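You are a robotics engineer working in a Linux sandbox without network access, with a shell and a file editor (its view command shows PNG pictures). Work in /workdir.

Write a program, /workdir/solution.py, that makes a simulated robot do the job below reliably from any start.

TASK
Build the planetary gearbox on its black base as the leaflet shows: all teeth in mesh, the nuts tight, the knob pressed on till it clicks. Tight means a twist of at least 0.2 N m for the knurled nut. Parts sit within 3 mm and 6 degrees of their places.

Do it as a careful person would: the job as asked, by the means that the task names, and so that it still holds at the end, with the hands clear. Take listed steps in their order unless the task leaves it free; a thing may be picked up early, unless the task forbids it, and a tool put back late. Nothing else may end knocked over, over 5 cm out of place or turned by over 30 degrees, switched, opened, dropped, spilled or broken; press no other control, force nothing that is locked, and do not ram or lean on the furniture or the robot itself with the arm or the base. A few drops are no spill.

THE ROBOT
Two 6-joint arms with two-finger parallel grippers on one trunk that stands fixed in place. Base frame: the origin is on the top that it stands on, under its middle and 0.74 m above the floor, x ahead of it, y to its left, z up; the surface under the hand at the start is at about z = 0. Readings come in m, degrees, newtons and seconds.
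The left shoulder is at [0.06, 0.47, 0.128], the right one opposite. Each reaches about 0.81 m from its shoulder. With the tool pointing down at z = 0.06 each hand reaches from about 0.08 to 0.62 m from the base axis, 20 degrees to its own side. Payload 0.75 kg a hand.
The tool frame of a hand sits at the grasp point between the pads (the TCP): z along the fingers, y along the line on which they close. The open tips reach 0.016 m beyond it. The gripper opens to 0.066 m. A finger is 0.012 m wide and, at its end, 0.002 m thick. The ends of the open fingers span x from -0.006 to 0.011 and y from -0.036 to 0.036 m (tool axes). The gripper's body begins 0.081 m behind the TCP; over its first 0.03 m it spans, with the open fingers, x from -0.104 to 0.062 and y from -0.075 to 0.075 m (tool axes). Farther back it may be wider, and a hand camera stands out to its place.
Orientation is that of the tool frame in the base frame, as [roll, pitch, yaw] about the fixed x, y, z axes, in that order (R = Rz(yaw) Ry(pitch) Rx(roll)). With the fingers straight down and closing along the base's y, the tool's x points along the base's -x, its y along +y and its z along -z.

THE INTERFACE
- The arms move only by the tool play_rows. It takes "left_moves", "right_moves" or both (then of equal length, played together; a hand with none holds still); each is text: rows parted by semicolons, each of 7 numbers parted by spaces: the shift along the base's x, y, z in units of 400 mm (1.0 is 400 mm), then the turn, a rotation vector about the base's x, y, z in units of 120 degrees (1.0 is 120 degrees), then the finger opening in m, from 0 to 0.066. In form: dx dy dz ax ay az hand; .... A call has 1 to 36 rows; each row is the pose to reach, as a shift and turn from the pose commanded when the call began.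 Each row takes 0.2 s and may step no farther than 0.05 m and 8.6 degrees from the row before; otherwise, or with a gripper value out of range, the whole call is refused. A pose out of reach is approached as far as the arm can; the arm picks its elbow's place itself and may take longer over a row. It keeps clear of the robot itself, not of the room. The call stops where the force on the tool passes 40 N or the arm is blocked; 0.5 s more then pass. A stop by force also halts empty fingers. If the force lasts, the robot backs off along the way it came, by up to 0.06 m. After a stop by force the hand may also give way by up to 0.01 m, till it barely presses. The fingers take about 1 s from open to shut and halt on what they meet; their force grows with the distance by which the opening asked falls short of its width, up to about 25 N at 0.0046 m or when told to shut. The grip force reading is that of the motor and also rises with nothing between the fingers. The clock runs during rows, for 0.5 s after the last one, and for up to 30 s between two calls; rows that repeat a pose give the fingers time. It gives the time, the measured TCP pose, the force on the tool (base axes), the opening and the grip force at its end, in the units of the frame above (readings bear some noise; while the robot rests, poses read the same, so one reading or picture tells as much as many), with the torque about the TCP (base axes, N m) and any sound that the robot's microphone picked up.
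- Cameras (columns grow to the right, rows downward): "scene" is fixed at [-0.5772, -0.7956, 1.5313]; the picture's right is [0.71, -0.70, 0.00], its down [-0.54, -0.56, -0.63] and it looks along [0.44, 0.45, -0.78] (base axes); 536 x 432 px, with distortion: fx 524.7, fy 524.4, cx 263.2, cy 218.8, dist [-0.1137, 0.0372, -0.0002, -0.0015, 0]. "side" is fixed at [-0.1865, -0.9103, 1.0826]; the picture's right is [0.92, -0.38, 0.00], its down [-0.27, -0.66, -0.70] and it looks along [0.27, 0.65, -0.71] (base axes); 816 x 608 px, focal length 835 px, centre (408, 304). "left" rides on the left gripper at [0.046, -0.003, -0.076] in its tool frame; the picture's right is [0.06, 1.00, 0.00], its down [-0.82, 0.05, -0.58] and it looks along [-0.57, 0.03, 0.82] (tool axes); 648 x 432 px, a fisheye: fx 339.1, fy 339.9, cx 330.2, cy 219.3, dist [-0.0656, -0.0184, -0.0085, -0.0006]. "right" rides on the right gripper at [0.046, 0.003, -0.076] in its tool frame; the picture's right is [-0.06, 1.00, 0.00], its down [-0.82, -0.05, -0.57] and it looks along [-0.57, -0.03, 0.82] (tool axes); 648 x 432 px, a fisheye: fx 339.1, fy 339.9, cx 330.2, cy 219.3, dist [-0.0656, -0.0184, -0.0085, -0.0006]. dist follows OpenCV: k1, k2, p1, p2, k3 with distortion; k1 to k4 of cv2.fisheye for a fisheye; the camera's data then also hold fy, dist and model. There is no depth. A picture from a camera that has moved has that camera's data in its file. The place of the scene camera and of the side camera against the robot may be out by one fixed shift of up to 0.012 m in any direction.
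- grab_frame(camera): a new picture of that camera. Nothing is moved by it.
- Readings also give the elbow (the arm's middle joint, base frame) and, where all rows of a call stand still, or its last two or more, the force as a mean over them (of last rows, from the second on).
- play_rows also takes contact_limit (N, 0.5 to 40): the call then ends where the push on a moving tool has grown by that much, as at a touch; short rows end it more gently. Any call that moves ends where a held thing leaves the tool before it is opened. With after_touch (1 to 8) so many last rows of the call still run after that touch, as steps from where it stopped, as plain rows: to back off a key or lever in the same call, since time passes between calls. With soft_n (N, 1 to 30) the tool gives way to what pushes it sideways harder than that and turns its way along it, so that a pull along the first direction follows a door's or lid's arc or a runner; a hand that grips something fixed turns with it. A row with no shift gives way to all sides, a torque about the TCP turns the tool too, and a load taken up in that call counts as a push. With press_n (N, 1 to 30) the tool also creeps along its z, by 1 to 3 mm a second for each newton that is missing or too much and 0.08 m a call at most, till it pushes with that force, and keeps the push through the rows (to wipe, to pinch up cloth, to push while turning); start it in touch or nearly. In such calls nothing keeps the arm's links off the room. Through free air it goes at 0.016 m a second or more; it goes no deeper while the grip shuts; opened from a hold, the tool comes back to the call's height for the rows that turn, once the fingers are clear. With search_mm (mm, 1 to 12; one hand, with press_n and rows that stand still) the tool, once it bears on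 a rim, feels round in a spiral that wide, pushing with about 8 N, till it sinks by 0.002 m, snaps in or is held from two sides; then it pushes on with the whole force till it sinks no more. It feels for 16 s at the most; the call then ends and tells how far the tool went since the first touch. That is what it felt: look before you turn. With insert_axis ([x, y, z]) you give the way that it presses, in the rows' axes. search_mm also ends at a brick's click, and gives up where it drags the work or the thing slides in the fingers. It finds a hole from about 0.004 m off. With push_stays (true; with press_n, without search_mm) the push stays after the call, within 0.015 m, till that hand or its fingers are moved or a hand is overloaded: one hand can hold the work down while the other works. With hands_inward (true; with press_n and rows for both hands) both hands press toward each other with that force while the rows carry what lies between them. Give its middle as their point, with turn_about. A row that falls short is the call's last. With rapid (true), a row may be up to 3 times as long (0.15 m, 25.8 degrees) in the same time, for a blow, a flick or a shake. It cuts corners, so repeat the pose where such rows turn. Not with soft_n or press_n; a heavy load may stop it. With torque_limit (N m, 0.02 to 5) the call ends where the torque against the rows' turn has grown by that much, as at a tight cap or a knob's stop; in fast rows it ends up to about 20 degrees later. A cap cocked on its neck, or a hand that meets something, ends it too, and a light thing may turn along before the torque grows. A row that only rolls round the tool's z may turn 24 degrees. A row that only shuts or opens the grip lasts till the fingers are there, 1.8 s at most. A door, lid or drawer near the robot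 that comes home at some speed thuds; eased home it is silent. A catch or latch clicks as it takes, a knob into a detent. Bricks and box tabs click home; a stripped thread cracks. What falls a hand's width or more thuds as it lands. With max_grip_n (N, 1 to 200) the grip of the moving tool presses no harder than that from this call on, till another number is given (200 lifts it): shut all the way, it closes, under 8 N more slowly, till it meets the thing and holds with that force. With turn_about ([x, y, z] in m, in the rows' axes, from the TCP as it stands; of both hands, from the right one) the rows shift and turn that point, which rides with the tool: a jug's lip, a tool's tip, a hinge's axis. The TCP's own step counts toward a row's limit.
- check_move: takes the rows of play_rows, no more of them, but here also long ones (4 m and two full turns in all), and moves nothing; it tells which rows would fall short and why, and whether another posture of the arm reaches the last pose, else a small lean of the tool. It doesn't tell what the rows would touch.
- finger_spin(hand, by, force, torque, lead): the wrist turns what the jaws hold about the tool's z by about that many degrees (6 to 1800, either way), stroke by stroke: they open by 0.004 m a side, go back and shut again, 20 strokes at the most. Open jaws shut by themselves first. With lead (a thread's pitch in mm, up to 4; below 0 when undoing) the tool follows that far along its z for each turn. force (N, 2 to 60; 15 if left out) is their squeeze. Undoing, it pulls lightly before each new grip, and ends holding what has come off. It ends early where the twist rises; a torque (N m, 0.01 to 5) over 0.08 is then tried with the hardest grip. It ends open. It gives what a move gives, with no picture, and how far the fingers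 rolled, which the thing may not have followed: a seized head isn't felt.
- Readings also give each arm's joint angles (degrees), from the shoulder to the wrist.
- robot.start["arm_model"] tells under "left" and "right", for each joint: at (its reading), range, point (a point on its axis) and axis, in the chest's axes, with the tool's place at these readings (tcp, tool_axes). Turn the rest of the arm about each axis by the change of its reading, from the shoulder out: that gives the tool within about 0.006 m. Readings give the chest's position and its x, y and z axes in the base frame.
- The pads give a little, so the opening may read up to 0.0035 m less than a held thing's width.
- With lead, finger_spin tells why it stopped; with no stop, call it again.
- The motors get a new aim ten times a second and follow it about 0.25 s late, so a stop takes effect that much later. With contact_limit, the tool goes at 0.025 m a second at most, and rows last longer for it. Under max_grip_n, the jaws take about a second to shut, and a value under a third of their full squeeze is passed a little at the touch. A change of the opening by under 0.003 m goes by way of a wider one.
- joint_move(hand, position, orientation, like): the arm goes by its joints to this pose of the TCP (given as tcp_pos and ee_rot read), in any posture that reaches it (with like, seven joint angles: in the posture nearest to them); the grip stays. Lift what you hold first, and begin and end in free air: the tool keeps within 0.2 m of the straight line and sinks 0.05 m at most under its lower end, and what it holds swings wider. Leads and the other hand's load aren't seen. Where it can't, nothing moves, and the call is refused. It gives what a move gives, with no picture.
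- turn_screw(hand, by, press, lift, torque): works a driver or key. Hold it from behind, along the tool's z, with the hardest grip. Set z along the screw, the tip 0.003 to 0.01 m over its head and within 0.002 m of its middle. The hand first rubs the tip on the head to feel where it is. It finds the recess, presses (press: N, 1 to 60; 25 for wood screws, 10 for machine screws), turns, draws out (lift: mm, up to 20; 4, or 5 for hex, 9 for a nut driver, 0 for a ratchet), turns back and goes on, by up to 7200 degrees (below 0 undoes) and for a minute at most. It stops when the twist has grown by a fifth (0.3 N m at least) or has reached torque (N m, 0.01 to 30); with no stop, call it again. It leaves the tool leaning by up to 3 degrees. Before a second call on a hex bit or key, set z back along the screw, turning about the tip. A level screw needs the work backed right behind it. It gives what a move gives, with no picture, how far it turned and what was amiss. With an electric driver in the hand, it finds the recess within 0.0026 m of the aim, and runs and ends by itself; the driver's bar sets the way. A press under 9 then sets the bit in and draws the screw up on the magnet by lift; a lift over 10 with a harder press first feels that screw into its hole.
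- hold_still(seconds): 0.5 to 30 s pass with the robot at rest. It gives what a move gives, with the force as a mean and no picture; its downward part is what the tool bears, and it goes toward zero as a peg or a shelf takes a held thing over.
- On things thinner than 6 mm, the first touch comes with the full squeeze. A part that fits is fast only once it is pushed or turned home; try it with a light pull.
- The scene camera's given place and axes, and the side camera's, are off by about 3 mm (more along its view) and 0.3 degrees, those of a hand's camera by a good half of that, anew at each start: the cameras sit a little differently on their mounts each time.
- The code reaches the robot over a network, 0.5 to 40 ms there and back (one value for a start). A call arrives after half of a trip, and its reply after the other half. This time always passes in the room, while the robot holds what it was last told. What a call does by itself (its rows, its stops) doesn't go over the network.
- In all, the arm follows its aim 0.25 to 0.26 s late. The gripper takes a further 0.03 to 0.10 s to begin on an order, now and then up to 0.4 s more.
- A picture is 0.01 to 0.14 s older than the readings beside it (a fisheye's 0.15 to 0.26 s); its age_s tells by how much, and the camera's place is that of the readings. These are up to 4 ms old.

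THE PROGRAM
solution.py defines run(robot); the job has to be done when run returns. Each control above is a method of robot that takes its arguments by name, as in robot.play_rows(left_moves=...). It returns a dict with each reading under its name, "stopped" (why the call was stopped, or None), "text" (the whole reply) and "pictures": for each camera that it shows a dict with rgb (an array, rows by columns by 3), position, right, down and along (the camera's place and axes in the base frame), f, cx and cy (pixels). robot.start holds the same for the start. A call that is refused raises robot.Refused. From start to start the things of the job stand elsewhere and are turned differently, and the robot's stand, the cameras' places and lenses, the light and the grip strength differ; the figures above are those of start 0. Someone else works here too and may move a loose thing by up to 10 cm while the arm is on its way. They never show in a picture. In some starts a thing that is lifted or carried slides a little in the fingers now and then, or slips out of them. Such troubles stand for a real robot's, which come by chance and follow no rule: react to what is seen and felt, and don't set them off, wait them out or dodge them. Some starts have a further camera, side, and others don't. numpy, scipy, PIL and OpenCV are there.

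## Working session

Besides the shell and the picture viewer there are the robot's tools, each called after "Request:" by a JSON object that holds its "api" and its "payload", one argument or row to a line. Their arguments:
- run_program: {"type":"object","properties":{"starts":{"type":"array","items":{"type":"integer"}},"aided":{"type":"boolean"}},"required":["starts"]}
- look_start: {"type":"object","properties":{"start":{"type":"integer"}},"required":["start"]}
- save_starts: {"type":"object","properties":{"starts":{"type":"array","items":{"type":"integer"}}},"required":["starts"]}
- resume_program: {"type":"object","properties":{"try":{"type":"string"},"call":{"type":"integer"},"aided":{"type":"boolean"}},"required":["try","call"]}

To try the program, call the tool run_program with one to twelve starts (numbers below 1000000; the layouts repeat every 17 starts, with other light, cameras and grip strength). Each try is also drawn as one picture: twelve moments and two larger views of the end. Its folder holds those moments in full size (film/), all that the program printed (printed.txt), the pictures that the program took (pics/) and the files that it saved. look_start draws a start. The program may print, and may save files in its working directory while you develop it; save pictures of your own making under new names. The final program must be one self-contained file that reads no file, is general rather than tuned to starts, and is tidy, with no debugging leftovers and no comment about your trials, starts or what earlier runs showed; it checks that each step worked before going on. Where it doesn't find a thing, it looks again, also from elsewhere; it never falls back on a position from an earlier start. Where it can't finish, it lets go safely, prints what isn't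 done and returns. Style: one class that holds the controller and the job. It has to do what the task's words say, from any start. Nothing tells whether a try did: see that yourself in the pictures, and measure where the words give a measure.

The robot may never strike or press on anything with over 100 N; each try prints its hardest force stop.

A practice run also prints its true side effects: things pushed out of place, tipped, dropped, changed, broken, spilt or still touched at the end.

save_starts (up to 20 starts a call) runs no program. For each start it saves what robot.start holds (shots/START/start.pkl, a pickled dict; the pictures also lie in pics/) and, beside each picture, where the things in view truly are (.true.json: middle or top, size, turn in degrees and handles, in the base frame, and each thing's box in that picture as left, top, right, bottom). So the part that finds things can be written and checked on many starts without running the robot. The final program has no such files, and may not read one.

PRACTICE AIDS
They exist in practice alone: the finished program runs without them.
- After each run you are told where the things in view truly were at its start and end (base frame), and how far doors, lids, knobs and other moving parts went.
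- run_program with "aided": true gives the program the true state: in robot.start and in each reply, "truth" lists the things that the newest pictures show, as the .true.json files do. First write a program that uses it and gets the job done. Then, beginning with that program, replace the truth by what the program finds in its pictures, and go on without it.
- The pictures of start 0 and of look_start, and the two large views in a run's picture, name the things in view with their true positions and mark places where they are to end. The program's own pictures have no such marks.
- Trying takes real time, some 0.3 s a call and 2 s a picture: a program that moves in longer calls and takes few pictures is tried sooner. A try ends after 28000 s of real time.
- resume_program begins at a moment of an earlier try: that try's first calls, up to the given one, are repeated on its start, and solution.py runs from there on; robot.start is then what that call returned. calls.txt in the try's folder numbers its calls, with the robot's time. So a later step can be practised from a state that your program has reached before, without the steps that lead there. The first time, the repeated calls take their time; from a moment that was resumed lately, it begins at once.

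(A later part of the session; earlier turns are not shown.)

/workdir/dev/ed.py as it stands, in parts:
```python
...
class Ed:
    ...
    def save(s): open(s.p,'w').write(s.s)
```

Request:
{"api": "run_program", "payload": {
  "starts": [142,143,144,145,146,147,148,149,150,151]
}}

```text
start 142: the program ran to its end; ended at 1945 s after 1452 calls; force stops 0; side effects: none; picture: runs/037_start142/film.png
truly, at the start (base frame, m): bronze bush middle [0.431, 0.095, 0.008], turned 105.0 degrees; output carrier middle [0.159, 0.192, 0.017], turned -34.0 degrees; middle carrier middle [0.352, -0.132, 0.019], turned 87.0 degrees; planet gear middle [0.221, 0.047, 0.008], turned -110.0 degrees; planet gear middle [0.245, 0.112, 0.008], turned 27.0 degrees; planet gear middle [0.158, 0.362, 0.008], turned 17.0 degrees; planet gear middle [0.117, -0.184, 0.008], turned 54.0 degrees; planet gear middle [0.113, -0.1, 0.008], turned 168.0 degrees; planet gear middle [0.067, -0.298, 0.008], turned -29.0 degrees; ring gear middle [0.366, 0.454, 0.012], turned -50.0 degrees; ring gear middle [0.342, -0.288, 0.012], turned -82.0 degrees; sun gear middle [0.513, 0.015, 0.026], turned -11.0 degrees; gearbox cover middle [0.461, 0.234, 0.009], turned -9.0 degrees; knurled nut middle [0.204, -0.066, 0.008], turned 22.0 degrees; knurled nut middle [0.467, -0.05, 0.008], turned -88.0 degrees; knurled nut middle [0.501, -0.196, 0.008], turned 164.0 degrees
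truly, at the end (base frame, m): bronze bush middle [0.348, 0.0, 0.024], turned 29.0 degrees; output carrier middle [0.352, -0.007, 0.035], turned -59.0 degrees; middle carrier middle [0.352, -0.006, 0.055], turned -58.0 degrees; planet gear middle [0.318, 0.0, 0.045], turned -76.0 degrees; planet gear middle [0.362, 0.026, 0.045], turned -16.0 degrees; planet gear middle [0.362, 0.027, 0.067], turned 131.0 degrees; planet gear middle [0.363, -0.026, 0.045], turned 105.0 degrees; planet gear middle [0.318, -0.001, 0.067], turned 71.0 degrees; planet gear middle [0.364, -0.026, 0.067], turned 10.0 degrees; ring gear middle [0.357, 0.0, 0.066], turned -90.0 degrees; ring gear middle [0.358, 0.0, 0.042], turned -90.0 degrees; sun gear middle [0.347, 0.0, 0.084], turned 8.0 degrees; gearbox cover middle [0.364, 0.0, 0.087], turned -90.0 degrees; knurled nut middle [0.315, -0.056, 0.092], turned -44.0 degrees; knurled nut middle [0.413, 0.0, 0.092], turned 47.0 degrees; knurled nut middle [0.315, 0.056, 0.092], turned 176.0 degrees
Trying again: the bush does not go in.
Trying again: the planet does not go in.
Trying again: the nut is not between the fingers.
The gearbox is built.

start 143: the program ran to its end; ended at 1564 s after 1140 calls; force stops 0; side effects: none; picture: runs/037_start143/film.png
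truly, at the start (base frame, m): bronze bush middle [0.477, -0.149, 0.008], turned -130.0 degrees; output carrier middle [0.337, 0.222, 0.017], turned -85.0 degrees; middle carrier middle [0.042, -0.237, 0.019], turned 139.0 degrees; planet gear middle [0.156, 0.339, 0.008], turned 132.0 degrees; planet gear middle [0.22, -0.038, 0.008], turned -98.0 degrees; planet gear middle [0.358, 0.344, 0.008], turned 56.0 degrees; planet gear middle [0.466, 0.061, 0.008], turned -128.0 degrees; planet gear middle [0.213, -0.183, 0.008], turned -133.0 degrees; planet gear middle [0.195, -0.098, 0.008], turned 55.0 degrees; ring gear middle [0.066, 0.188, 0.012], turned 80.0 degrees; ring gear middle [0.317, -0.322, 0.012], turned -174.0 degrees; sun gear middle [0.148, -0.014, 0.026], turned -114.0 degrees; gearbox cover middle [0.459, 0.178, 0.009], turned 2.0 degrees; knurled nut middle [0.366, -0.182, 0.008], turned -101.0 degrees; knurled nut middle [0.562, -0.328, 0.008], turned -119.0 degrees; knurled nut middle [0.48, -0.295, 0.008], turned 104.0 degrees
truly, at the end (base frame, m): bronze bush middle [0.348, -0.05, 0.024], turned -112.0 degrees; output carrier middle [0.353, -0.044, 0.035], turned 50.0 degrees; middle carrier middle [0.353, -0.044, 0.055], turned 48.0 degrees; planet gear middle [0.319, -0.044, 0.045], turned 7.0 degrees; planet gear middle [0.368, -0.027, 0.067], turned -113.0 degrees; planet gear middle [0.318, -0.043, 0.067], turned -111.0 degrees; planet gear middle [0.357, -0.078, 0.067], turned -140.0 degrees; planet gear middle [0.368, -0.027, 0.045], turned -145.0 degrees; planet gear middle [0.358, -0.078, 0.045], turned 126.0 degrees; ring gear middle [0.343, -0.058, 0.066], turned 150.0 degrees; ring gear middle [0.343, -0.058, 0.042],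 turned 150.0 degrees; sun gear middle [0.348, -0.05, 0.084], turned -137.0 degrees; gearbox cover middle [0.339, -0.064, 0.087], turned 150.0 degrees; knurled nut middle [0.413, -0.05, 0.092], turned -136.0 degrees; knurled nut middle [0.316, -0.106, 0.092], turned -143.0 degrees; knurled nut middle [0.315, 0.006, 0.092], turned 114.0 degrees
Trying again: the bush is not where it was.
The gearbox is built.

start 144: the program ran to its end; ended at 1454 s after 1077 calls; force stops 0; side effects: none; picture: runs/037_start144/film.png
truly, at the start (base frame, m): bronze bush middle [0.176, -0.014, 0.008], turned -45.0 degrees; output carrier middle [0.068, 0.156, 0.017], turned -41.0 degrees; middle carrier middle [0.357, -0.188, 0.019], turned -97.0 degrees; planet gear middle [0.209, 0.182, 0.008], turned -155.0 degrees; planet gear middle [0.287, 0.1, 0.008], turned 116.0 degrees; planet gear middle [0.189, 0.281, 0.008], turned 176.0 degrees; planet gear middle [0.203, -0.413, 0.008], turned -101.0 degrees; planet gear middle [0.076, -0.32, 0.008], turned 70.0 degrees; planet gear middle [0.191, -0.207, 0.008], turned -171.0 degrees; ring gear middle [0.392, 0.366, 0.012], turned -62.0 degrees; ring gear middle [0.377, -0.341, 0.012], turned -61.0 degrees; sun gear middle [0.273, -0.158, 0.026], turned -11.0 degrees; gearbox cover middle [0.462, 0.177, 0.009], turned 6.0 degrees; knurled nut middle [0.484, -0.043, 0.008], turned 131.0 degrees; knurled nut middle [0.484, 0.055, 0.008], turned 14.0 degrees; knurled nut middle [0.514, -0.305, 0.008], turned -31.0 degrees
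truly, at the end (base frame, m): bronze bush middle [0.348, -0.05, 0.024], turned -92.0 degrees; output carrier middle [0.34, -0.049, 0.035], turned 172.0 degrees; middle carrier middle [0.351, -0.056, 0.055], turned -62.0 degrees; planet gear middle [0.362, -0.076, 0.067], turned 169.0 degrees; planet gear middle [0.366, -0.026, 0.045], turned 119.0 degrees; planet gear middle [0.364, -0.024, 0.067], turned -73.0 degrees; planet gear middle [0.318, -0.045, 0.045], turned 32.0 degrees; planet gear middle [0.318, -0.049, 0.067], turned 19.0 degrees; planet gear middle [0.359, -0.078, 0.045], turned 62.0 degrees; ring gear middle [0.358, -0.05, 0.066], turned -90.0 degrees; ring gear middle [0.343, -0.041, 0.042], turned 30.0 degrees; sun gear middle [0.348, -0.05, 0.084], turned -7.0 degrees; gearbox cover middle [0.34, -0.036, 0.087], turned 30.0 degrees; knurled nut middle [0.413, -0.05, 0.092], turned 120.0 degrees; knurled nut middle [0.315, 0.006, 0.092], turned -34.0 degrees; knurled nut middle [0.316, -0.106, 0.092], turned -26.0 degrees
The gearbox is built.

start 145: the program ran to its end; ended at 1547 s after 1157 calls; force stops 0; side effects: none; picture: runs/037_start145/film.png
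truly, at the start (base frame, m): bronze bush middle [0.168, -0.053, 0.008], turned 133.0 degrees; output carrier middle [0.327, 0.078, 0.017], turned -111.0 degrees; middle carrier middle [0.397, -0.438, 0.019], turned 6.0 degrees; planet gear middle [0.45, 0.062, 0.008], turned 45.0 degrees; planet gear middle [0.274, 0.263, 0.008], turned -141.0 degrees; planet gear middle [0.223, 0.198, 0.008], turned -153.0 degrees; planet gear middle [0.349, -0.222, 0.008], turned -166.0 degrees; planet gear middle [0.302, -0.381, 0.008], turned 123.0 degrees; planet gear middle [0.407, -0.252, 0.008], turned 161.0 degrees; ring gear middle [0.415, 0.244, 0.012], turned -81.0 degrees; ring gear middle [0.556, -0.386, 0.012], turned -170.0 degrees; sun gear middle [0.094, -0.16, 0.026], turned -36.0 degrees; gearbox cover middle [0.47, 0.181, 0.009], turned 0.0 degrees; knurled nut middle [0.484, -0.054, 0.008], turned 106.0 degrees; knurled nut middle [0.225, -0.13, 0.008], turned 57.0 degrees; knurled nut middle [0.177, -0.213, 0.008], turned 173.0 degrees
truly, at the end (base frame, m): bronze bush middle [0.348, -0.05, 0.024], turned 86.0 degrees; output carrier middle [0.352, -0.056, 0.035], turned -57.0 degrees; middle carrier middle [0.351, -0.042, 0.055], turned 73.0 degrees; planet gear middle [0.369, -0.072, 0.067], turned 79.0 degrees; planet gear middle [0.357, -0.021, 0.067], turned -42.0 degrees; planet gear middle [0.319, -0.057, 0.067], turned 79.0 degrees; planet gear middle [0.361, -0.023, 0.045], turned -141.0 degrees; planet gear middle [0.318, -0.052, 0.045], turned 100.0 degrees; planet gear middle [0.364, -0.075, 0.045], turned -113.0 degrees; ring gear middle [0.358, -0.05, 0.066], turned -90.0 degrees; ring gear middle [0.357, -0.05, 0.042], turned -90.0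 degrees; sun gear middle [0.347, -0.05, 0.084], turned -67.0 degrees; gearbox cover middle [0.34, -0.036, 0.087], turned 30.0 degrees; knurled nut middle [0.413, -0.05, 0.092], turned 121.0 degrees; knurled nut middle [0.316, -0.106, 0.092], turned -6.0 degrees; knurled nut middle [0.315, 0.006, 0.092], turned 142.0 degrees
The gearbox is built.

start 146: the program ran to its end; ended at 1457 s after 1073 calls; force stops 0; side effects: none; picture: runs/037_start146/film.png
truly, at the start (base frame, m): bronze bush middle [0.32, 0.072, 0.008], turned 14.0 degrees; output carrier middle [0.129, 0.221, 0.017], turned 35.0 degrees; middle carrier middle [0.397, -0.355, 0.019], turned -179.0 degrees; planet gear middle [0.169, -0.075, 0.008], turned 54.0 degrees; planet gear middle [0.083, 0.334, 0.008], turned -63.0 degrees; planet gear middle [0.232, 0.154, 0.008], turned -93.0 degrees; planet gear middle [0.302, -0.331, 0.008], turned -130.0 degrees; planet gear middle [0.17, -0.164, 0.008], turned 103.0 degrees; planet gear middle [0.284, -0.255, 0.008], turned 26.0 degrees; ring gear middle [0.309, 0.31, 0.012], turned -88.0 degrees; ring gear middle [0.236, -0.497, 0.012], turned 55.0 degrees; sun gear middle [0.218, 0.077, 0.026], turned -74.0 degrees; gearbox cover middle [0.42, 0.181, 0.009], turned 0.0 degrees; knurled nut middle [0.413, -0.233, 0.008], turned 60.0 degrees; knurled nut middle [0.276, -0.18, 0.008], turned 72.0 degrees; knurled nut middle [0.436, -0.084, 0.008], turned -59.0 degrees
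truly, at the end (base frame, m): output carrier middle [0.302, -0.044, 0.035], turned 58.0 degrees; middle carrier middle [0.29, -0.049, 0.055], turned 172.0 degrees; planet gear middle [0.316, -0.027, 0.067], turned 30.0 degrees; planet gear middle [0.309, -0.078, 0.067], turned 92.0 degrees; planet gear middle [0.268, -0.046, 0.067], turned 151.0 degrees; planet gear middle [0.314, -0.025, 0.045], turned -100.0 degrees; planet gear middle [0.268, -0.049, 0.045], turned 48.0 degrees; planet gear middle [0.312, -0.077, 0.045], turned -69.0 degrees; ring gear middle [0.308, -0.05, 0.066], turned -90.0 degrees; ring gear middle [0.293, -0.041, 0.042], turned 30.0 degrees; sun gear middle [0.298, -0.05, 0.084], turned -92.0 degrees; gearbox cover middle [0.29, -0.035, 0.087], turned 30.0 degrees; knurled nut middle [0.266, -0.106, 0.092], turned 18.0 degrees; knurled nut middle [0.363, -0.05, 0.092], turned 17.0 degrees; knurled nut middle [0.265, 0.006, 0.092], turned -141.0 degrees; drive knob middle [0.298, -0.05, 0.113], turned 68.0 degrees
Trying again: the ring is not where it was.
The gearbox is built.

start 147: the program ran to its end; ended at 1545 s after 1156 calls; force stops 0; side effects: none; picture: runs/037_start147/film.png
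truly, at the start (base frame, m): bronze bush middle [0.339, 0.077, 0.008], turned -90.0 degrees; output carrier middle [0.16, 0.118, 0.017], turned 115.0 degrees; middle carrier middle [0.259, -0.265, 0.019], turned 84.0 degrees; planet gear middle [0.119, -0.102, 0.008], turned -38.0 degrees; planet gear middle [0.216, 0.202, 0.008], turned 150.0 degrees; planet gear middle [0.046, 0.227, 0.008], turned -108.0 degrees; planet gear middle [0.123, -0.31, 0.008], turned -70.0 degrees; planet gear middle [0.016, -0.329, 0.008], turned -18.0 degrees; planet gear middle [0.146, -0.19, 0.008], turned -6.0 degrees; ring gear middle [0.339, 0.366, 0.012], turned -23.0 degrees; ring gear middle [0.245, -0.464, 0.012], turned 39.0 degrees; sun gear middle [0.38, -0.016, 0.026], turned 107.0 degrees; gearbox cover middle [0.37, 0.181, 0.009], turned 0.0 degrees; knurled nut middle [0.348, -0.184, 0.008], turned -122.0 degrees; knurled nut middle [0.371, -0.292, 0.008], turned 111.0 degrees; knurled nut middle [0.445, -0.312, 0.008], turned 155.0 degrees
truly, at the end (base frame, m): bronze bush middle [0.248, -0.05, 0.024], turned 128.0 degrees; output carrier middle [0.241, -0.05, 0.035], turned 176.0 degrees; middle carrier middle [0.251, -0.042, 0.055], turned 74.0 degrees; planet gear middle [0.219, -0.057, 0.067], turned -73.0 degrees; planet gear middle [0.269, -0.071, 0.067], turned 166.0 degrees; planet gear middle [0.265, -0.025, 0.045], turned -157.0 degrees; planet gear middle [0.261, -0.077, 0.045], turned -38.0 degrees; planet gear middle [0.218, -0.048, 0.045], turned 24.0 degrees; planet gear middle [0.257, -0.021, 0.067], turned -42.0 degrees; ring gear middle [0.257, -0.05, 0.042], turned -90.0 degrees; ring gear middle [0.243, -0.058, 0.066], turned 150.0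 degrees; sun gear middle [0.248, -0.05, 0.084], turned 116.0 degrees; gearbox cover middle [0.24, -0.035, 0.087], turned 30.0 degrees; knurled nut middle [0.313, -0.05, 0.092], turned -157.0 degrees; knurled nut middle [0.215, 0.006, 0.092], turned 128.0 degrees; knurled nut middle [0.216, -0.106, 0.092], turned -76.0 degrees
The gearbox is built.

start 148: the program ran to its end; ended at 1691 s after 1250 calls; force stops 1, the hardest at 40 N; side effects: none; picture: runs/037_start148/film.png
truly, at the start (base frame, m): bronze bush middle [0.282, 0.074, 0.008], turned 171.0 degrees; output carrier middle [0.123, 0.158, 0.017], turned -76.0 degrees; middle carrier middle [0.458, -0.144, 0.019], turned -52.0 degrees; planet gear middle [0.177, 0.324, 0.008], turned -89.0 degrees; planet gear middle [0.187, 0.011, 0.008], turned 154.0 degrees; planet gear middle [0.497, -0.016, 0.008], turned 178.0 degrees; planet gear middle [0.145, -0.343, 0.008], turned 178.0 degrees; planet gear middle [0.125, -0.075, 0.008], turned -15.0 degrees; planet gear middle [0.21, -0.414, 0.008], turned -36.0 degrees; ring gear middle [0.375, 0.391, 0.012], turned -141.0 degrees; ring gear middle [0.399, -0.324, 0.012], turned -152.0 degrees; sun gear middle [0.069, -0.186, 0.026], turned 21.0 degrees; gearbox cover middle [0.436, 0.17, 0.009], turned -16.0 degrees; knurled nut middle [0.37, 0.045, 0.008], turned -94.0 degrees; knurled nut middle [0.267, -0.185, 0.008], turned -87.0 degrees; knurled nut middle [0.655, -0.289, 0.008], turned 126.0 degrees
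truly, at the end (base frame, m): bronze bush middle [0.348, -0.05, 0.024], turned 111.0 degrees; output carrier middle [0.341, -0.05, 0.035], turned 180.0 degrees; middle carrier middle [0.352, -0.043, 0.055], turned 60.0 degrees; planet gear middle [0.363, -0.024, 0.067], turned 14.0 degrees; planet gear middle [0.318, -0.05, 0.045], turned 75.0 degrees; planet gear middle [0.363, -0.076, 0.067], turned -164.0 degrees; planet gear middle [0.318, -0.05, 0.067], turned 136.0 degrees; planet gear middle [0.363, -0.076, 0.045], turned 16.0 degrees; planet gear middle [0.363, -0.024, 0.045], turned 14.0 degrees; ring gear middle [0.343, -0.059, 0.066], turned 150.0 degrees; ring gear middle [0.358, -0.05, 0.042], turned -90.0 degrees; sun gear middle [0.348, -0.05, 0.084], turned -1.0 degrees; gearbox cover middle [0.339, -0.064, 0.087], turned 150.0 degrees; knurled nut middle [0.413, -0.05, 0.092], turned -113.0 degrees; knurled nut middle [0.315, 0.006, 0.092], turned -156.0 degrees; knurled nut middle [0.316, -0.106, 0.092], turned -38.0 degrees
Trying again: the planet does not go in.
Trying again: the cover is not where it was.
Trying again: the nut is not between the fingers.
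The gearbox is built.

start 149: the program ran to its end; ended at 1704 s after 1272 calls; force stops 0; side effects: none; picture: runs/037_start149/film.png
truly, at the start (base frame, m): bronze bush middle [0.286, 0.16, 0.008], turned 126.0 degrees; output carrier middle [0.404, 0.093, 0.017], turned -158.0 degrees; middle carrier middle [0.391, -0.199, 0.019], turned 99.0 degrees; planet gear middle [0.208, -0.003, 0.008], turned -15.0 degrees; planet gear middle [0.322, 0.055, 0.008], turned -9.0 degrees; planet gear middle [0.503, 0.119, 0.008], turned 8.0 degrees; planet gear middle [0.311, -0.27, 0.008], turned 172.0 degrees; planet gear middle [0.075, -0.23, 0.008], turned 0.0 degrees; planet gear middle [0.199, -0.357, 0.008], turned 27.0 degrees; ring gear middle [0.227, 0.382, 0.012], turned -143.0 degrees; ring gear middle [0.403, -0.451, 0.012], turned 130.0 degrees; sun gear middle [0.185, -0.454, 0.026], turned -42.0 degrees; gearbox cover middle [0.448, 0.23, 0.009], turned 6.0 degrees; knurled nut middle [0.461, -0.172, 0.008], turned 72.0 degrees; knurled nut middle [0.234, -0.244, 0.008], turned -80.0 degrees; knurled nut middle [0.263, -0.357, 0.008], turned -78.0 degrees
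truly, at the end (base frame, m): bronze bush middle [0.348, -0.05, 0.024], turned -40.0 degrees; output carrier middle [0.351, -0.057, 0.035], turned -62.0 degrees; middle carrier middle [0.34, -0.049, 0.055], turned 171.0 degrees; planet gear middle [0.318, -0.046, 0.067], turned -88.0 degrees; planet gear middle [0.367, -0.027, 0.067], turned -28.0 degrees; planet gear middle [0.359, -0.078, 0.067], turned -26.0 degrees; planet gear middle [0.364, -0.025, 0.045], turned -160.0 degrees; planet gear middle [0.317, -0.049, 0.045], turned -11.0 degrees; ring gear middle [0.358, -0.05, 0.066], turned -90.0 degrees; ring gear middle [0.343, -0.058, 0.042], turned 150.0 degrees; sun gear middle [0.348, -0.05, 0.084], turned 114.0 degrees; gearbox cover middle [0.34, -0.064, 0.087], turned 150.0 degrees; knurled nut middle [0.413, -0.05, 0.092], turned 43.0 degrees; knurled nut middle [0.315, 0.006, 0.092], turned -98.0 degrees; knurled nut middle [0.315, -0.106, 0.092], turned -96.0 degrees; drive knob middle [0.348, -0.05, 0.113], turned -89.0 degrees
Trying again: the bush does not go in.
Trying again: the bush does not go in.
Trying again: the ring is not where it was.
The gearbox is built.

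start 150: the program ran to its end; ended at 1787 s after 1282 calls; force stops 0; side effects: none; picture: runs/037_start150/film.png
truly, at the start (base frame, m): bronze bush middle [0.002, 0.116, 0.008], turned -14.0 degrees; output carrier middle [0.434, -0.044, 0.017], turned 176.0 degrees; middle carrier middle [0.143, -0.25, 0.019], turned -7.0 degrees; planet gear middle [0.416, 0.099, 0.008], turned -20.0 degrees; planet gear middle [0.3, 0.418, 0.008], turned 4.0 degrees; planet gear middle [0.162, 0.37, 0.008], turned 177.0 degrees; planet gear middle [-0.006, -0.257, 0.008], turned -127.0 degrees; planet gear middle [0.25, 0.152, 0.008], turned -160.0 degrees; planet gear middle [0.284, -0.177, 0.008], turned -143.0 degrees; ring gear middle [0.324, 0.292, 0.012], turned -117.0 degrees; ring gear middle [0.323, -0.314, 0.012], turned 172.0 degrees; sun gear middle [0.204, -0.331, 0.026], turned 93.0 degrees; gearbox cover middle [0.437, 0.243, 0.009], turned 6.0 degrees; knurled nut middle [0.113, -0.098, 0.008], turned -28.0 degrees; knurled nut middle [0.44, -0.212, 0.008], turned 179.0 degrees; knurled nut middle [0.444, -0.287, 0.008], turned 18.0 degrees
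truly, at the end (base frame, m): output carrier middle [0.29, 0.0, 0.035], turned -179.0 degrees; middle carrier middle [0.301, 0.006, 0.055], turned 65.0 degrees; planet gear middle [0.268, -0.003, 0.067], turned 5.0 degrees; planet gear middle [0.312, 0.026, 0.045], turned -109.0 degrees; planet gear middle [0.311, 0.026, 0.067], turned 97.0 degrees; planet gear middle [0.268, -0.001, 0.045], turned -49.0 degrees; planet gear middle [0.315, -0.025, 0.067], turned -175.0 degrees; planet gear middle [0.313, -0.025, 0.045], turned -45.0 degrees; ring gear middle [0.308, 0.0, 0.042], turned -90.0 degrees; ring gear middle [0.293, -0.008, 0.066], turned 150.0 degrees; sun gear middle [0.298, 0.0, 0.084], turned 138.0 degrees; gearbox cover middle [0.29, 0.014, 0.087], turned 30.0 degrees; knurled nut middle [0.266, -0.056, 0.092], turned -109.0 degrees; knurled nut middle [0.265, 0.056, 0.092], turned 173.0 degrees; knurled nut middle [0.363, 0.0, 0.092], turned 34.0 degrees; drive knob middle [0.298, 0.0, 0.113], turned 7.0 degrees
Trying again: the bush does not go in.
Trying again: the output carrier is not where it was.
Trying again: the middle carrier is not in its seat.
Trying again: the cover sits badly in the fingers.
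The gearbox is built.

start 151: the program ran to its end; ended at 1599 s after 1199 calls; force stops 0; side effects: none; picture: runs/037_start151/film.png
truly, at the start (base frame, m): bronze bush middle [0.489, -0.08, 0.008], turned 115.0 degrees; output carrier middle [0.233, 0.183, 0.017], turned 100.0 degrees; middle carrier middle [0.352, -0.174, 0.019], turned 92.0 degrees; planet gear middle [0.123, 0.326, 0.008], turned -91.0 degrees; planet gear middle [0.331, 0.3, 0.008], turned 155.0 degrees; planet gear middle [0.271, 0.283, 0.008], turned 98.0 degrees; planet gear middle [0.171, -0.136, 0.008], turned 175.0 degrees; planet gear middle [0.177, -0.371, 0.008], turned 9.0 degrees; planet gear middle [0.248, -0.148, 0.008], turned 119.0 degrees; ring gear middle [0.439, 0.387, 0.012], turned -86.0 degrees; ring gear middle [0.348, -0.313, 0.012], turned -57.0 degrees; sun gear middle [0.296, -0.074, 0.026], turned -51.0 degrees; gearbox cover middle [0.464, 0.238, 0.009], turned -6.0 degrees; knurled nut middle [0.228, 0.111, 0.008], turned 129.0 degrees; knurled nut middle [0.495, -0.023, 0.008], turned -7.0 degrees; knurled nut middle [0.496, 0.045, 0.008], turned 42.0 degrees
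truly, at the end (base frame, m): output carrier middle [0.351, 0.057, 0.035], turned 61.0 degrees; middle carrier middle [0.352, 0.044, 0.055], turned -55.0 degrees; planet gear middle [0.318, 0.05, 0.045], turned 163.0 degrees; planet gear middle [0.363, 0.024, 0.045], turned 103.0 degrees; planet gear middle [0.362, 0.076, 0.045], turned -167.0 degrees; planet gear middle [0.365, 0.025, 0.067], turned -172.0 degrees; planet gear middle [0.318, 0.048, 0.067], turned 125.0 degrees; planet gear middle [0.361, 0.077, 0.067], turned -144.0 degrees; ring gear middle [0.358, 0.05, 0.042], turned -90.0 degrees; ring gear middle [0.358, 0.05, 0.066], turned -90.0 degrees; sun gear middle [0.348, 0.05, 0.084], turned 47.0 degrees; gearbox cover middle [0.364, 0.05, 0.087], turned -90.0 degrees; knurled nut middle [0.315, 0.106, 0.092], turned 65.0 degrees; knurled nut middle [0.315, -0.006, 0.092], turned -13.0 degrees; knurled nut middle [0.413, 0.05, 0.092], turned 20.0 degrees; drive knob middle [0.348, 0.05, 0.113], turned 104.0 degrees
Trying again: the sun does not go in.
The gearbox is built.
```

```bash
cd /workdir; ls -la solution.py; wc -l solution.py; ls runs | tail -15; ls runs/037_start148
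```

```text
-rw-r--r-- 1 agent agent 92444 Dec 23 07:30 solution.py
1886 solution.py
034_start139
034_start140
034_start141
035_start137
036_start137
037_start142
037_start143
037_start144
037_start145
037_start146
037_start147
037_start148
037_start149
037_start150
037_start151
calls.txt
film
film.png
pics
printed.txt
solution.py
```

```bash
cd /workdir; for s in 142 143 144 145 146 147 148 149 150 151; do echo "=== $s"; cat runs/037_start$s/printed.txt | cut -c1-200 | tail -30; done
```

```text
=== 142
Trying again: the bush does not go in.
Trying again: the planet does not go in.
Trying again: the nut is not between the fingers.
The gearbox is built.
=== 143
Trying again: the bush is not where it was.
The gearbox is built.
=== 144
The gearbox is built.
=== 145
The gearbox is built.
=== 146
Trying again: the ring is not where it was.
The gearbox is built.
=== 147
The gearbox is built.
=== 148
Trying again: the planet does not go in.
Trying again: the cover is not where it was.
Trying again: the nut is not between the fingers.
The gearbox is built.
=== 149
Trying again: the bush does not go in.
Trying again: the bush does not go in.
Trying again: the ring is not where it was.
The gearbox is built.
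=== 150
Trying again: the bush does not go in.
Trying again: the output carrier is not where it was.
Trying again: the middle carrier is not in its seat.
Trying again: the cover sits badly in the fingers.
The gearbox is built.
=== 151
Trying again: the sun does not go in.
The gearbox is built.
```

View /workdir/runs/037_start142/film.png

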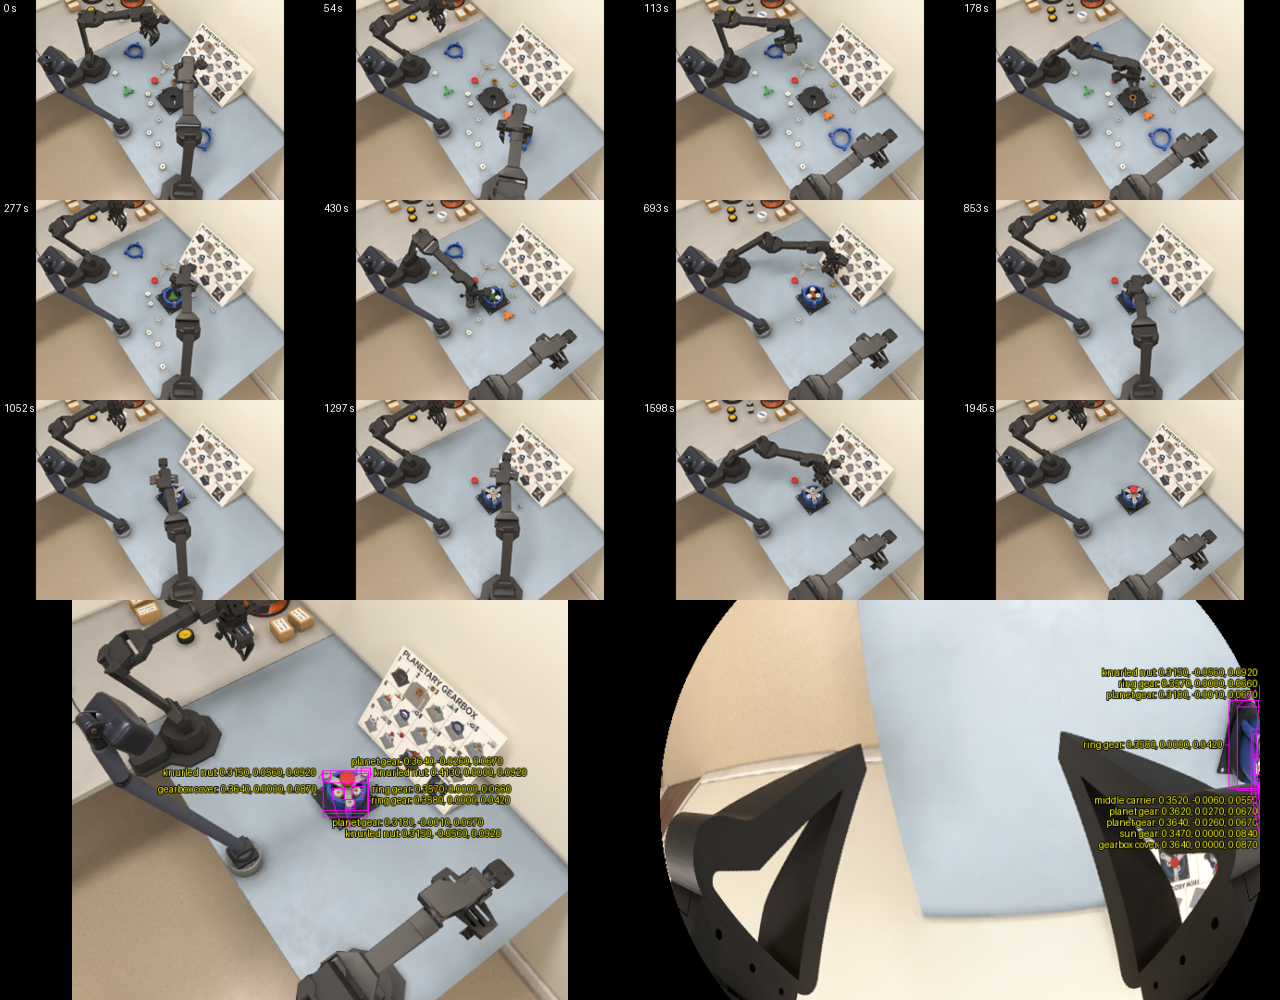

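View /workdir/runs/037_start148/film.png

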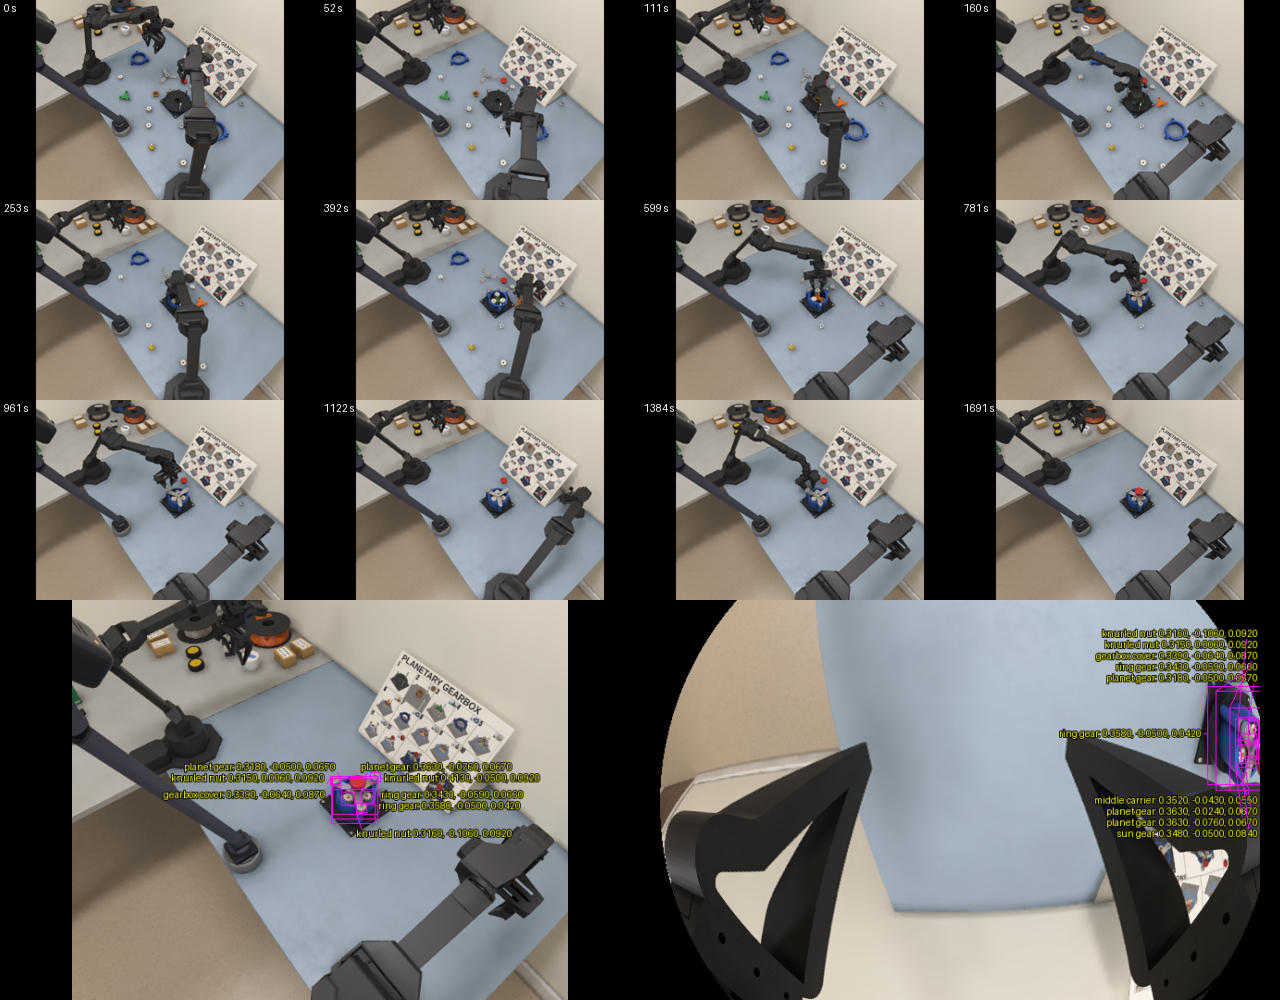

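```bash
cd /workdir; cmp solution.py runs/037_start148/solution.py && echo same; grep -nE "open\(|truth|imwrite|\.save\(|pickle|os\.|DEBUG|debug" solution.py; grep -nE "^(class|def|import|from) " solution.py; grep -niE "start [0-9]|run [0-9]|trial|earlier run" solution.py; grep -niE "force|stop" runs/037_start148/calls.txt | cut -c1-220 | head -20
```

```text
same
7:from itertools import product
8:from types import SimpleNamespace as Bag
10:import cv2
11:import numpy as np
12:from numpy import degrees as deg, pi, radians as rad
13:from numpy.linalg import norm
14:from scipy.ndimage import median_filter
15:from scipy.optimize import least_squares
16:from scipy.spatial.transform import Rotation
23:def rot_y(angle):
28:def rot_z(angle):
33:def rot_exp(vector):
37:def rot_log(matrix):
41:def pose(rotation=np.eye(3), position=(0, 0, 0)):
47:def upright(x=0.0, y=0.0, z=0.0, yaw=0.0):
51:def inverse(frame):
55:def carry(frame, points):
59:def raised(frame, height):
63:def yaw_of(frame):
67:def tilt_of(frame):
71:def twist(start, end):
76:def part_way(start, end, share):
81:def nearest(frames, frame):
85:def near(a, b, distance):
90:def wrap(angle, period=2 * pi):
94:def unit(angle):
98:def lean_for(held):
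103:def tool_pose(position, heading, lean=0.0):
129:def forward(shoulder, q):
138:def backward(shoulder, tool):
152:def jacobian(shoulder, q):
157:def joint_margin(q):
161:def both_fingers(points, opening):
165:def block_points(x, y, z, spacing=7.5):
180:def hand_points(opening):
187:def circle(radius, count=40, at=(0, 0)):
191:def arc(radius, first, last, count, at=(0, 0)):
195:def between(a, b, count):
199:def around(piece, count):
204:def spider(reach, radius, notch, count):
214:def lugged_circle(radius, reach, lug):
221:def wall(heights, loops, trust=1.0):
227:def plate(foot, top, outline, trust=1.0):
231:def drum(foot, top, radius, bevels=(0, 0), at=(0, 0), trust=1.0):
238:def bore(foot, top, radius, bevel=0, at=(0, 0), trust=1.0):
242:def teeth(foot, top, flank, count, trust=1.0, roof=1.35):
250:def edge_samples(side):
266:def solid(*pieces, cell=0.25):
346:def is_wide(kind):
350:def turns_of(kind, step):
371:def opening_for(part, width):
376:def grip_pose(kind, angle, side, lean):
396:def half_period(kind):
400:def righting_grip(kind, heading, lean):
411:def middle_of(kind, frame):
415:def foot_of(kind, frame):
420:def resting_poses(kind):
427:def alike(kind, frame):
448:def fisheye_radius(lens, angle):
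452:def project(lens, points):
460:def pixels_of(view, points):
464:def point_at(view, pixel, height):
473:def camera_pose(picture):
478:def make_view(picture, tool, mount, opening):
493:def tinted(view):
501:def lookup(image, pixels):
506:def hidden_by(shape, points, eye):
528:def edges_in_view(view, bodies, frame, others=(), margin=6):
556:def draw_edges(view, edges, frame):
564:def nearest_edges(view, pixels, normals, reach):
581:def pull_onto_edges(view, edges, frame, prior, spread, reaches):
604:def refine(view, bodies, frame, spread, others=(), prior=None):
616:def edge_maps(view):
633:def slide(view, bodies, frame, reach, others):
653:def search(view, bodies, guesses, reach, spread, others=(), tries=2):
661:def alone(kind):
665:def fit_mount(picture, mount, opening):
691:def cells_of(points):
695:def disc_on_grid(centre, radius):
699:def from_above(view):
711:def table_map(views):
721:def peaks(mask, radius, least, hollow=0.0):
735:def find_base(view):
751:def fit_arm_errors(sightings):
774:def measure_room(top, base):
799:def colour_mask(top, kind):
807:def under_top(kind, frame, points):
813:def within(kind, frame, points):
819:def core_of(kind, frame):
825:def overlap(a, b):
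833:def nut_end_on(view, kind, place):
839:def fit_resting(view, kind, rests, level, reach, others=()):
857:def spot_parts(views, top, room, lost=None):
882:def tumbles(kind):
892:def fit_freely(view, kind, frame, reach, others):
900:def fit_propped(view, kind, frame, reach, others):
908:def spot_perched(view, kind, base, ceiling, others):
929:def stray_merit(kind, fit, others):
936:def set_back(view, kind, frame):
948:def obstacle_maps(heights, bodies):
964:def crowding(maps, points):
975:def tip_crowding(bodies, points):
983:def posture_cost(q):
1012:class GearboxBuilder:
1885:def run(robot):
1368:        trials = [([pinch], HELD_SPREAD, 0)] + [
1372:        for guesses, spread, doubt in trials:
```

```bash
cd /workdir; ls runs/037_start148/film; python3 - <<'E'
from PIL import Image, ImageDraw
import glob
W=Image.new('RGB',(4*380,2*400))
for i,s in enumerate([143,144,145,146,147,149,150,151]):
    im=Image.open(f'runs/037_start{s}/film.png').convert('RGB').crop((150,600,530,1000))
    ImageDraw.Draw(im).text((5,385),str(s),fill=(255,0,0))
    W.paste(im,((i%4)*380,(i//4)*400))
W.save('/tmp/ends037.png')
E
```

```text
00_0s.png
01_52s.png
02_111s.png
03_160s.png
04_253s.png
05_392s.png
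06_599s.png
07_781s.png
08_961s.png
09_1122s.png
10_1384s.png
11_1691s.png
```

View /tmp/ends037.png

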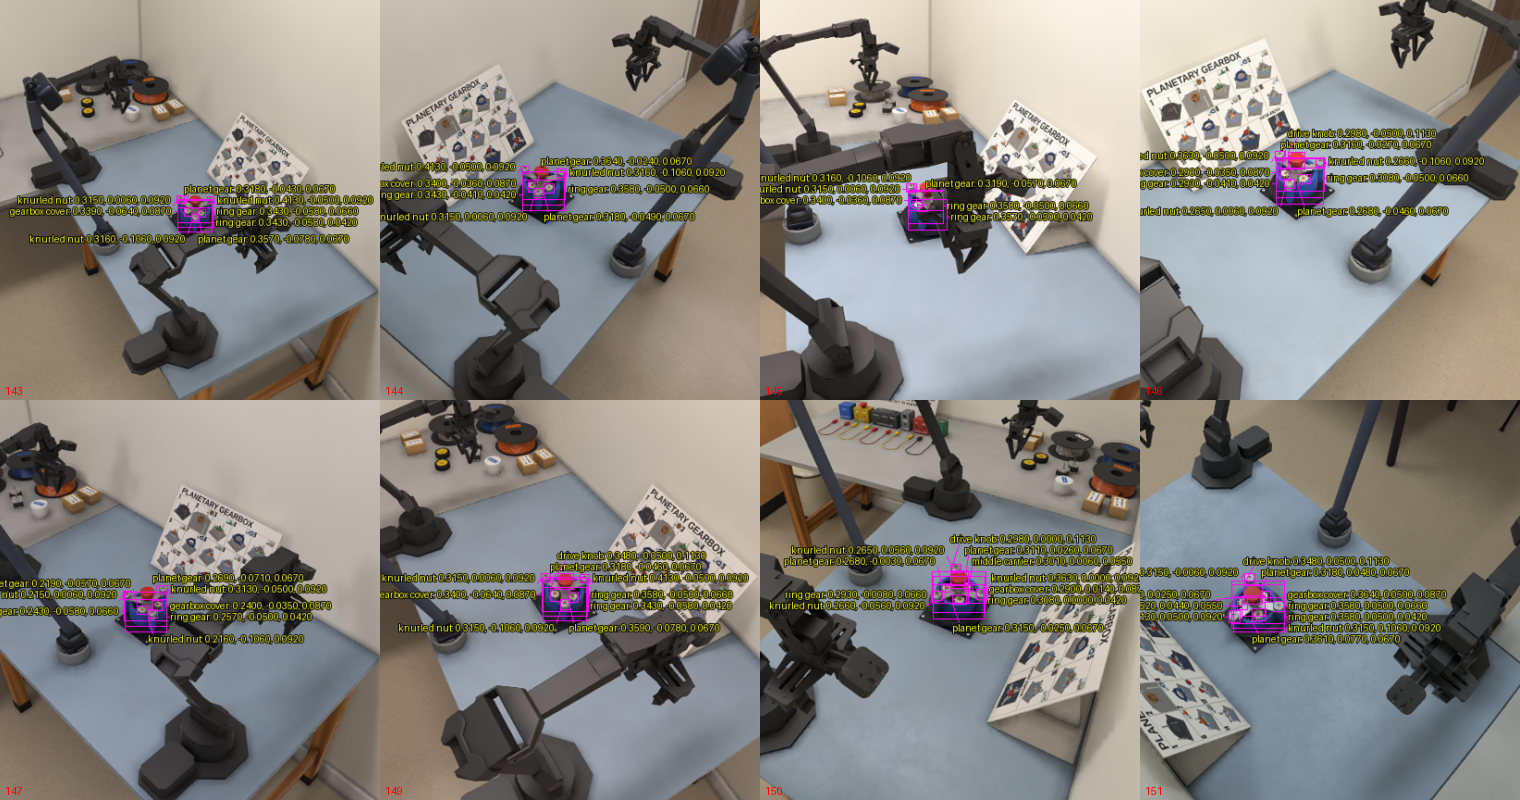

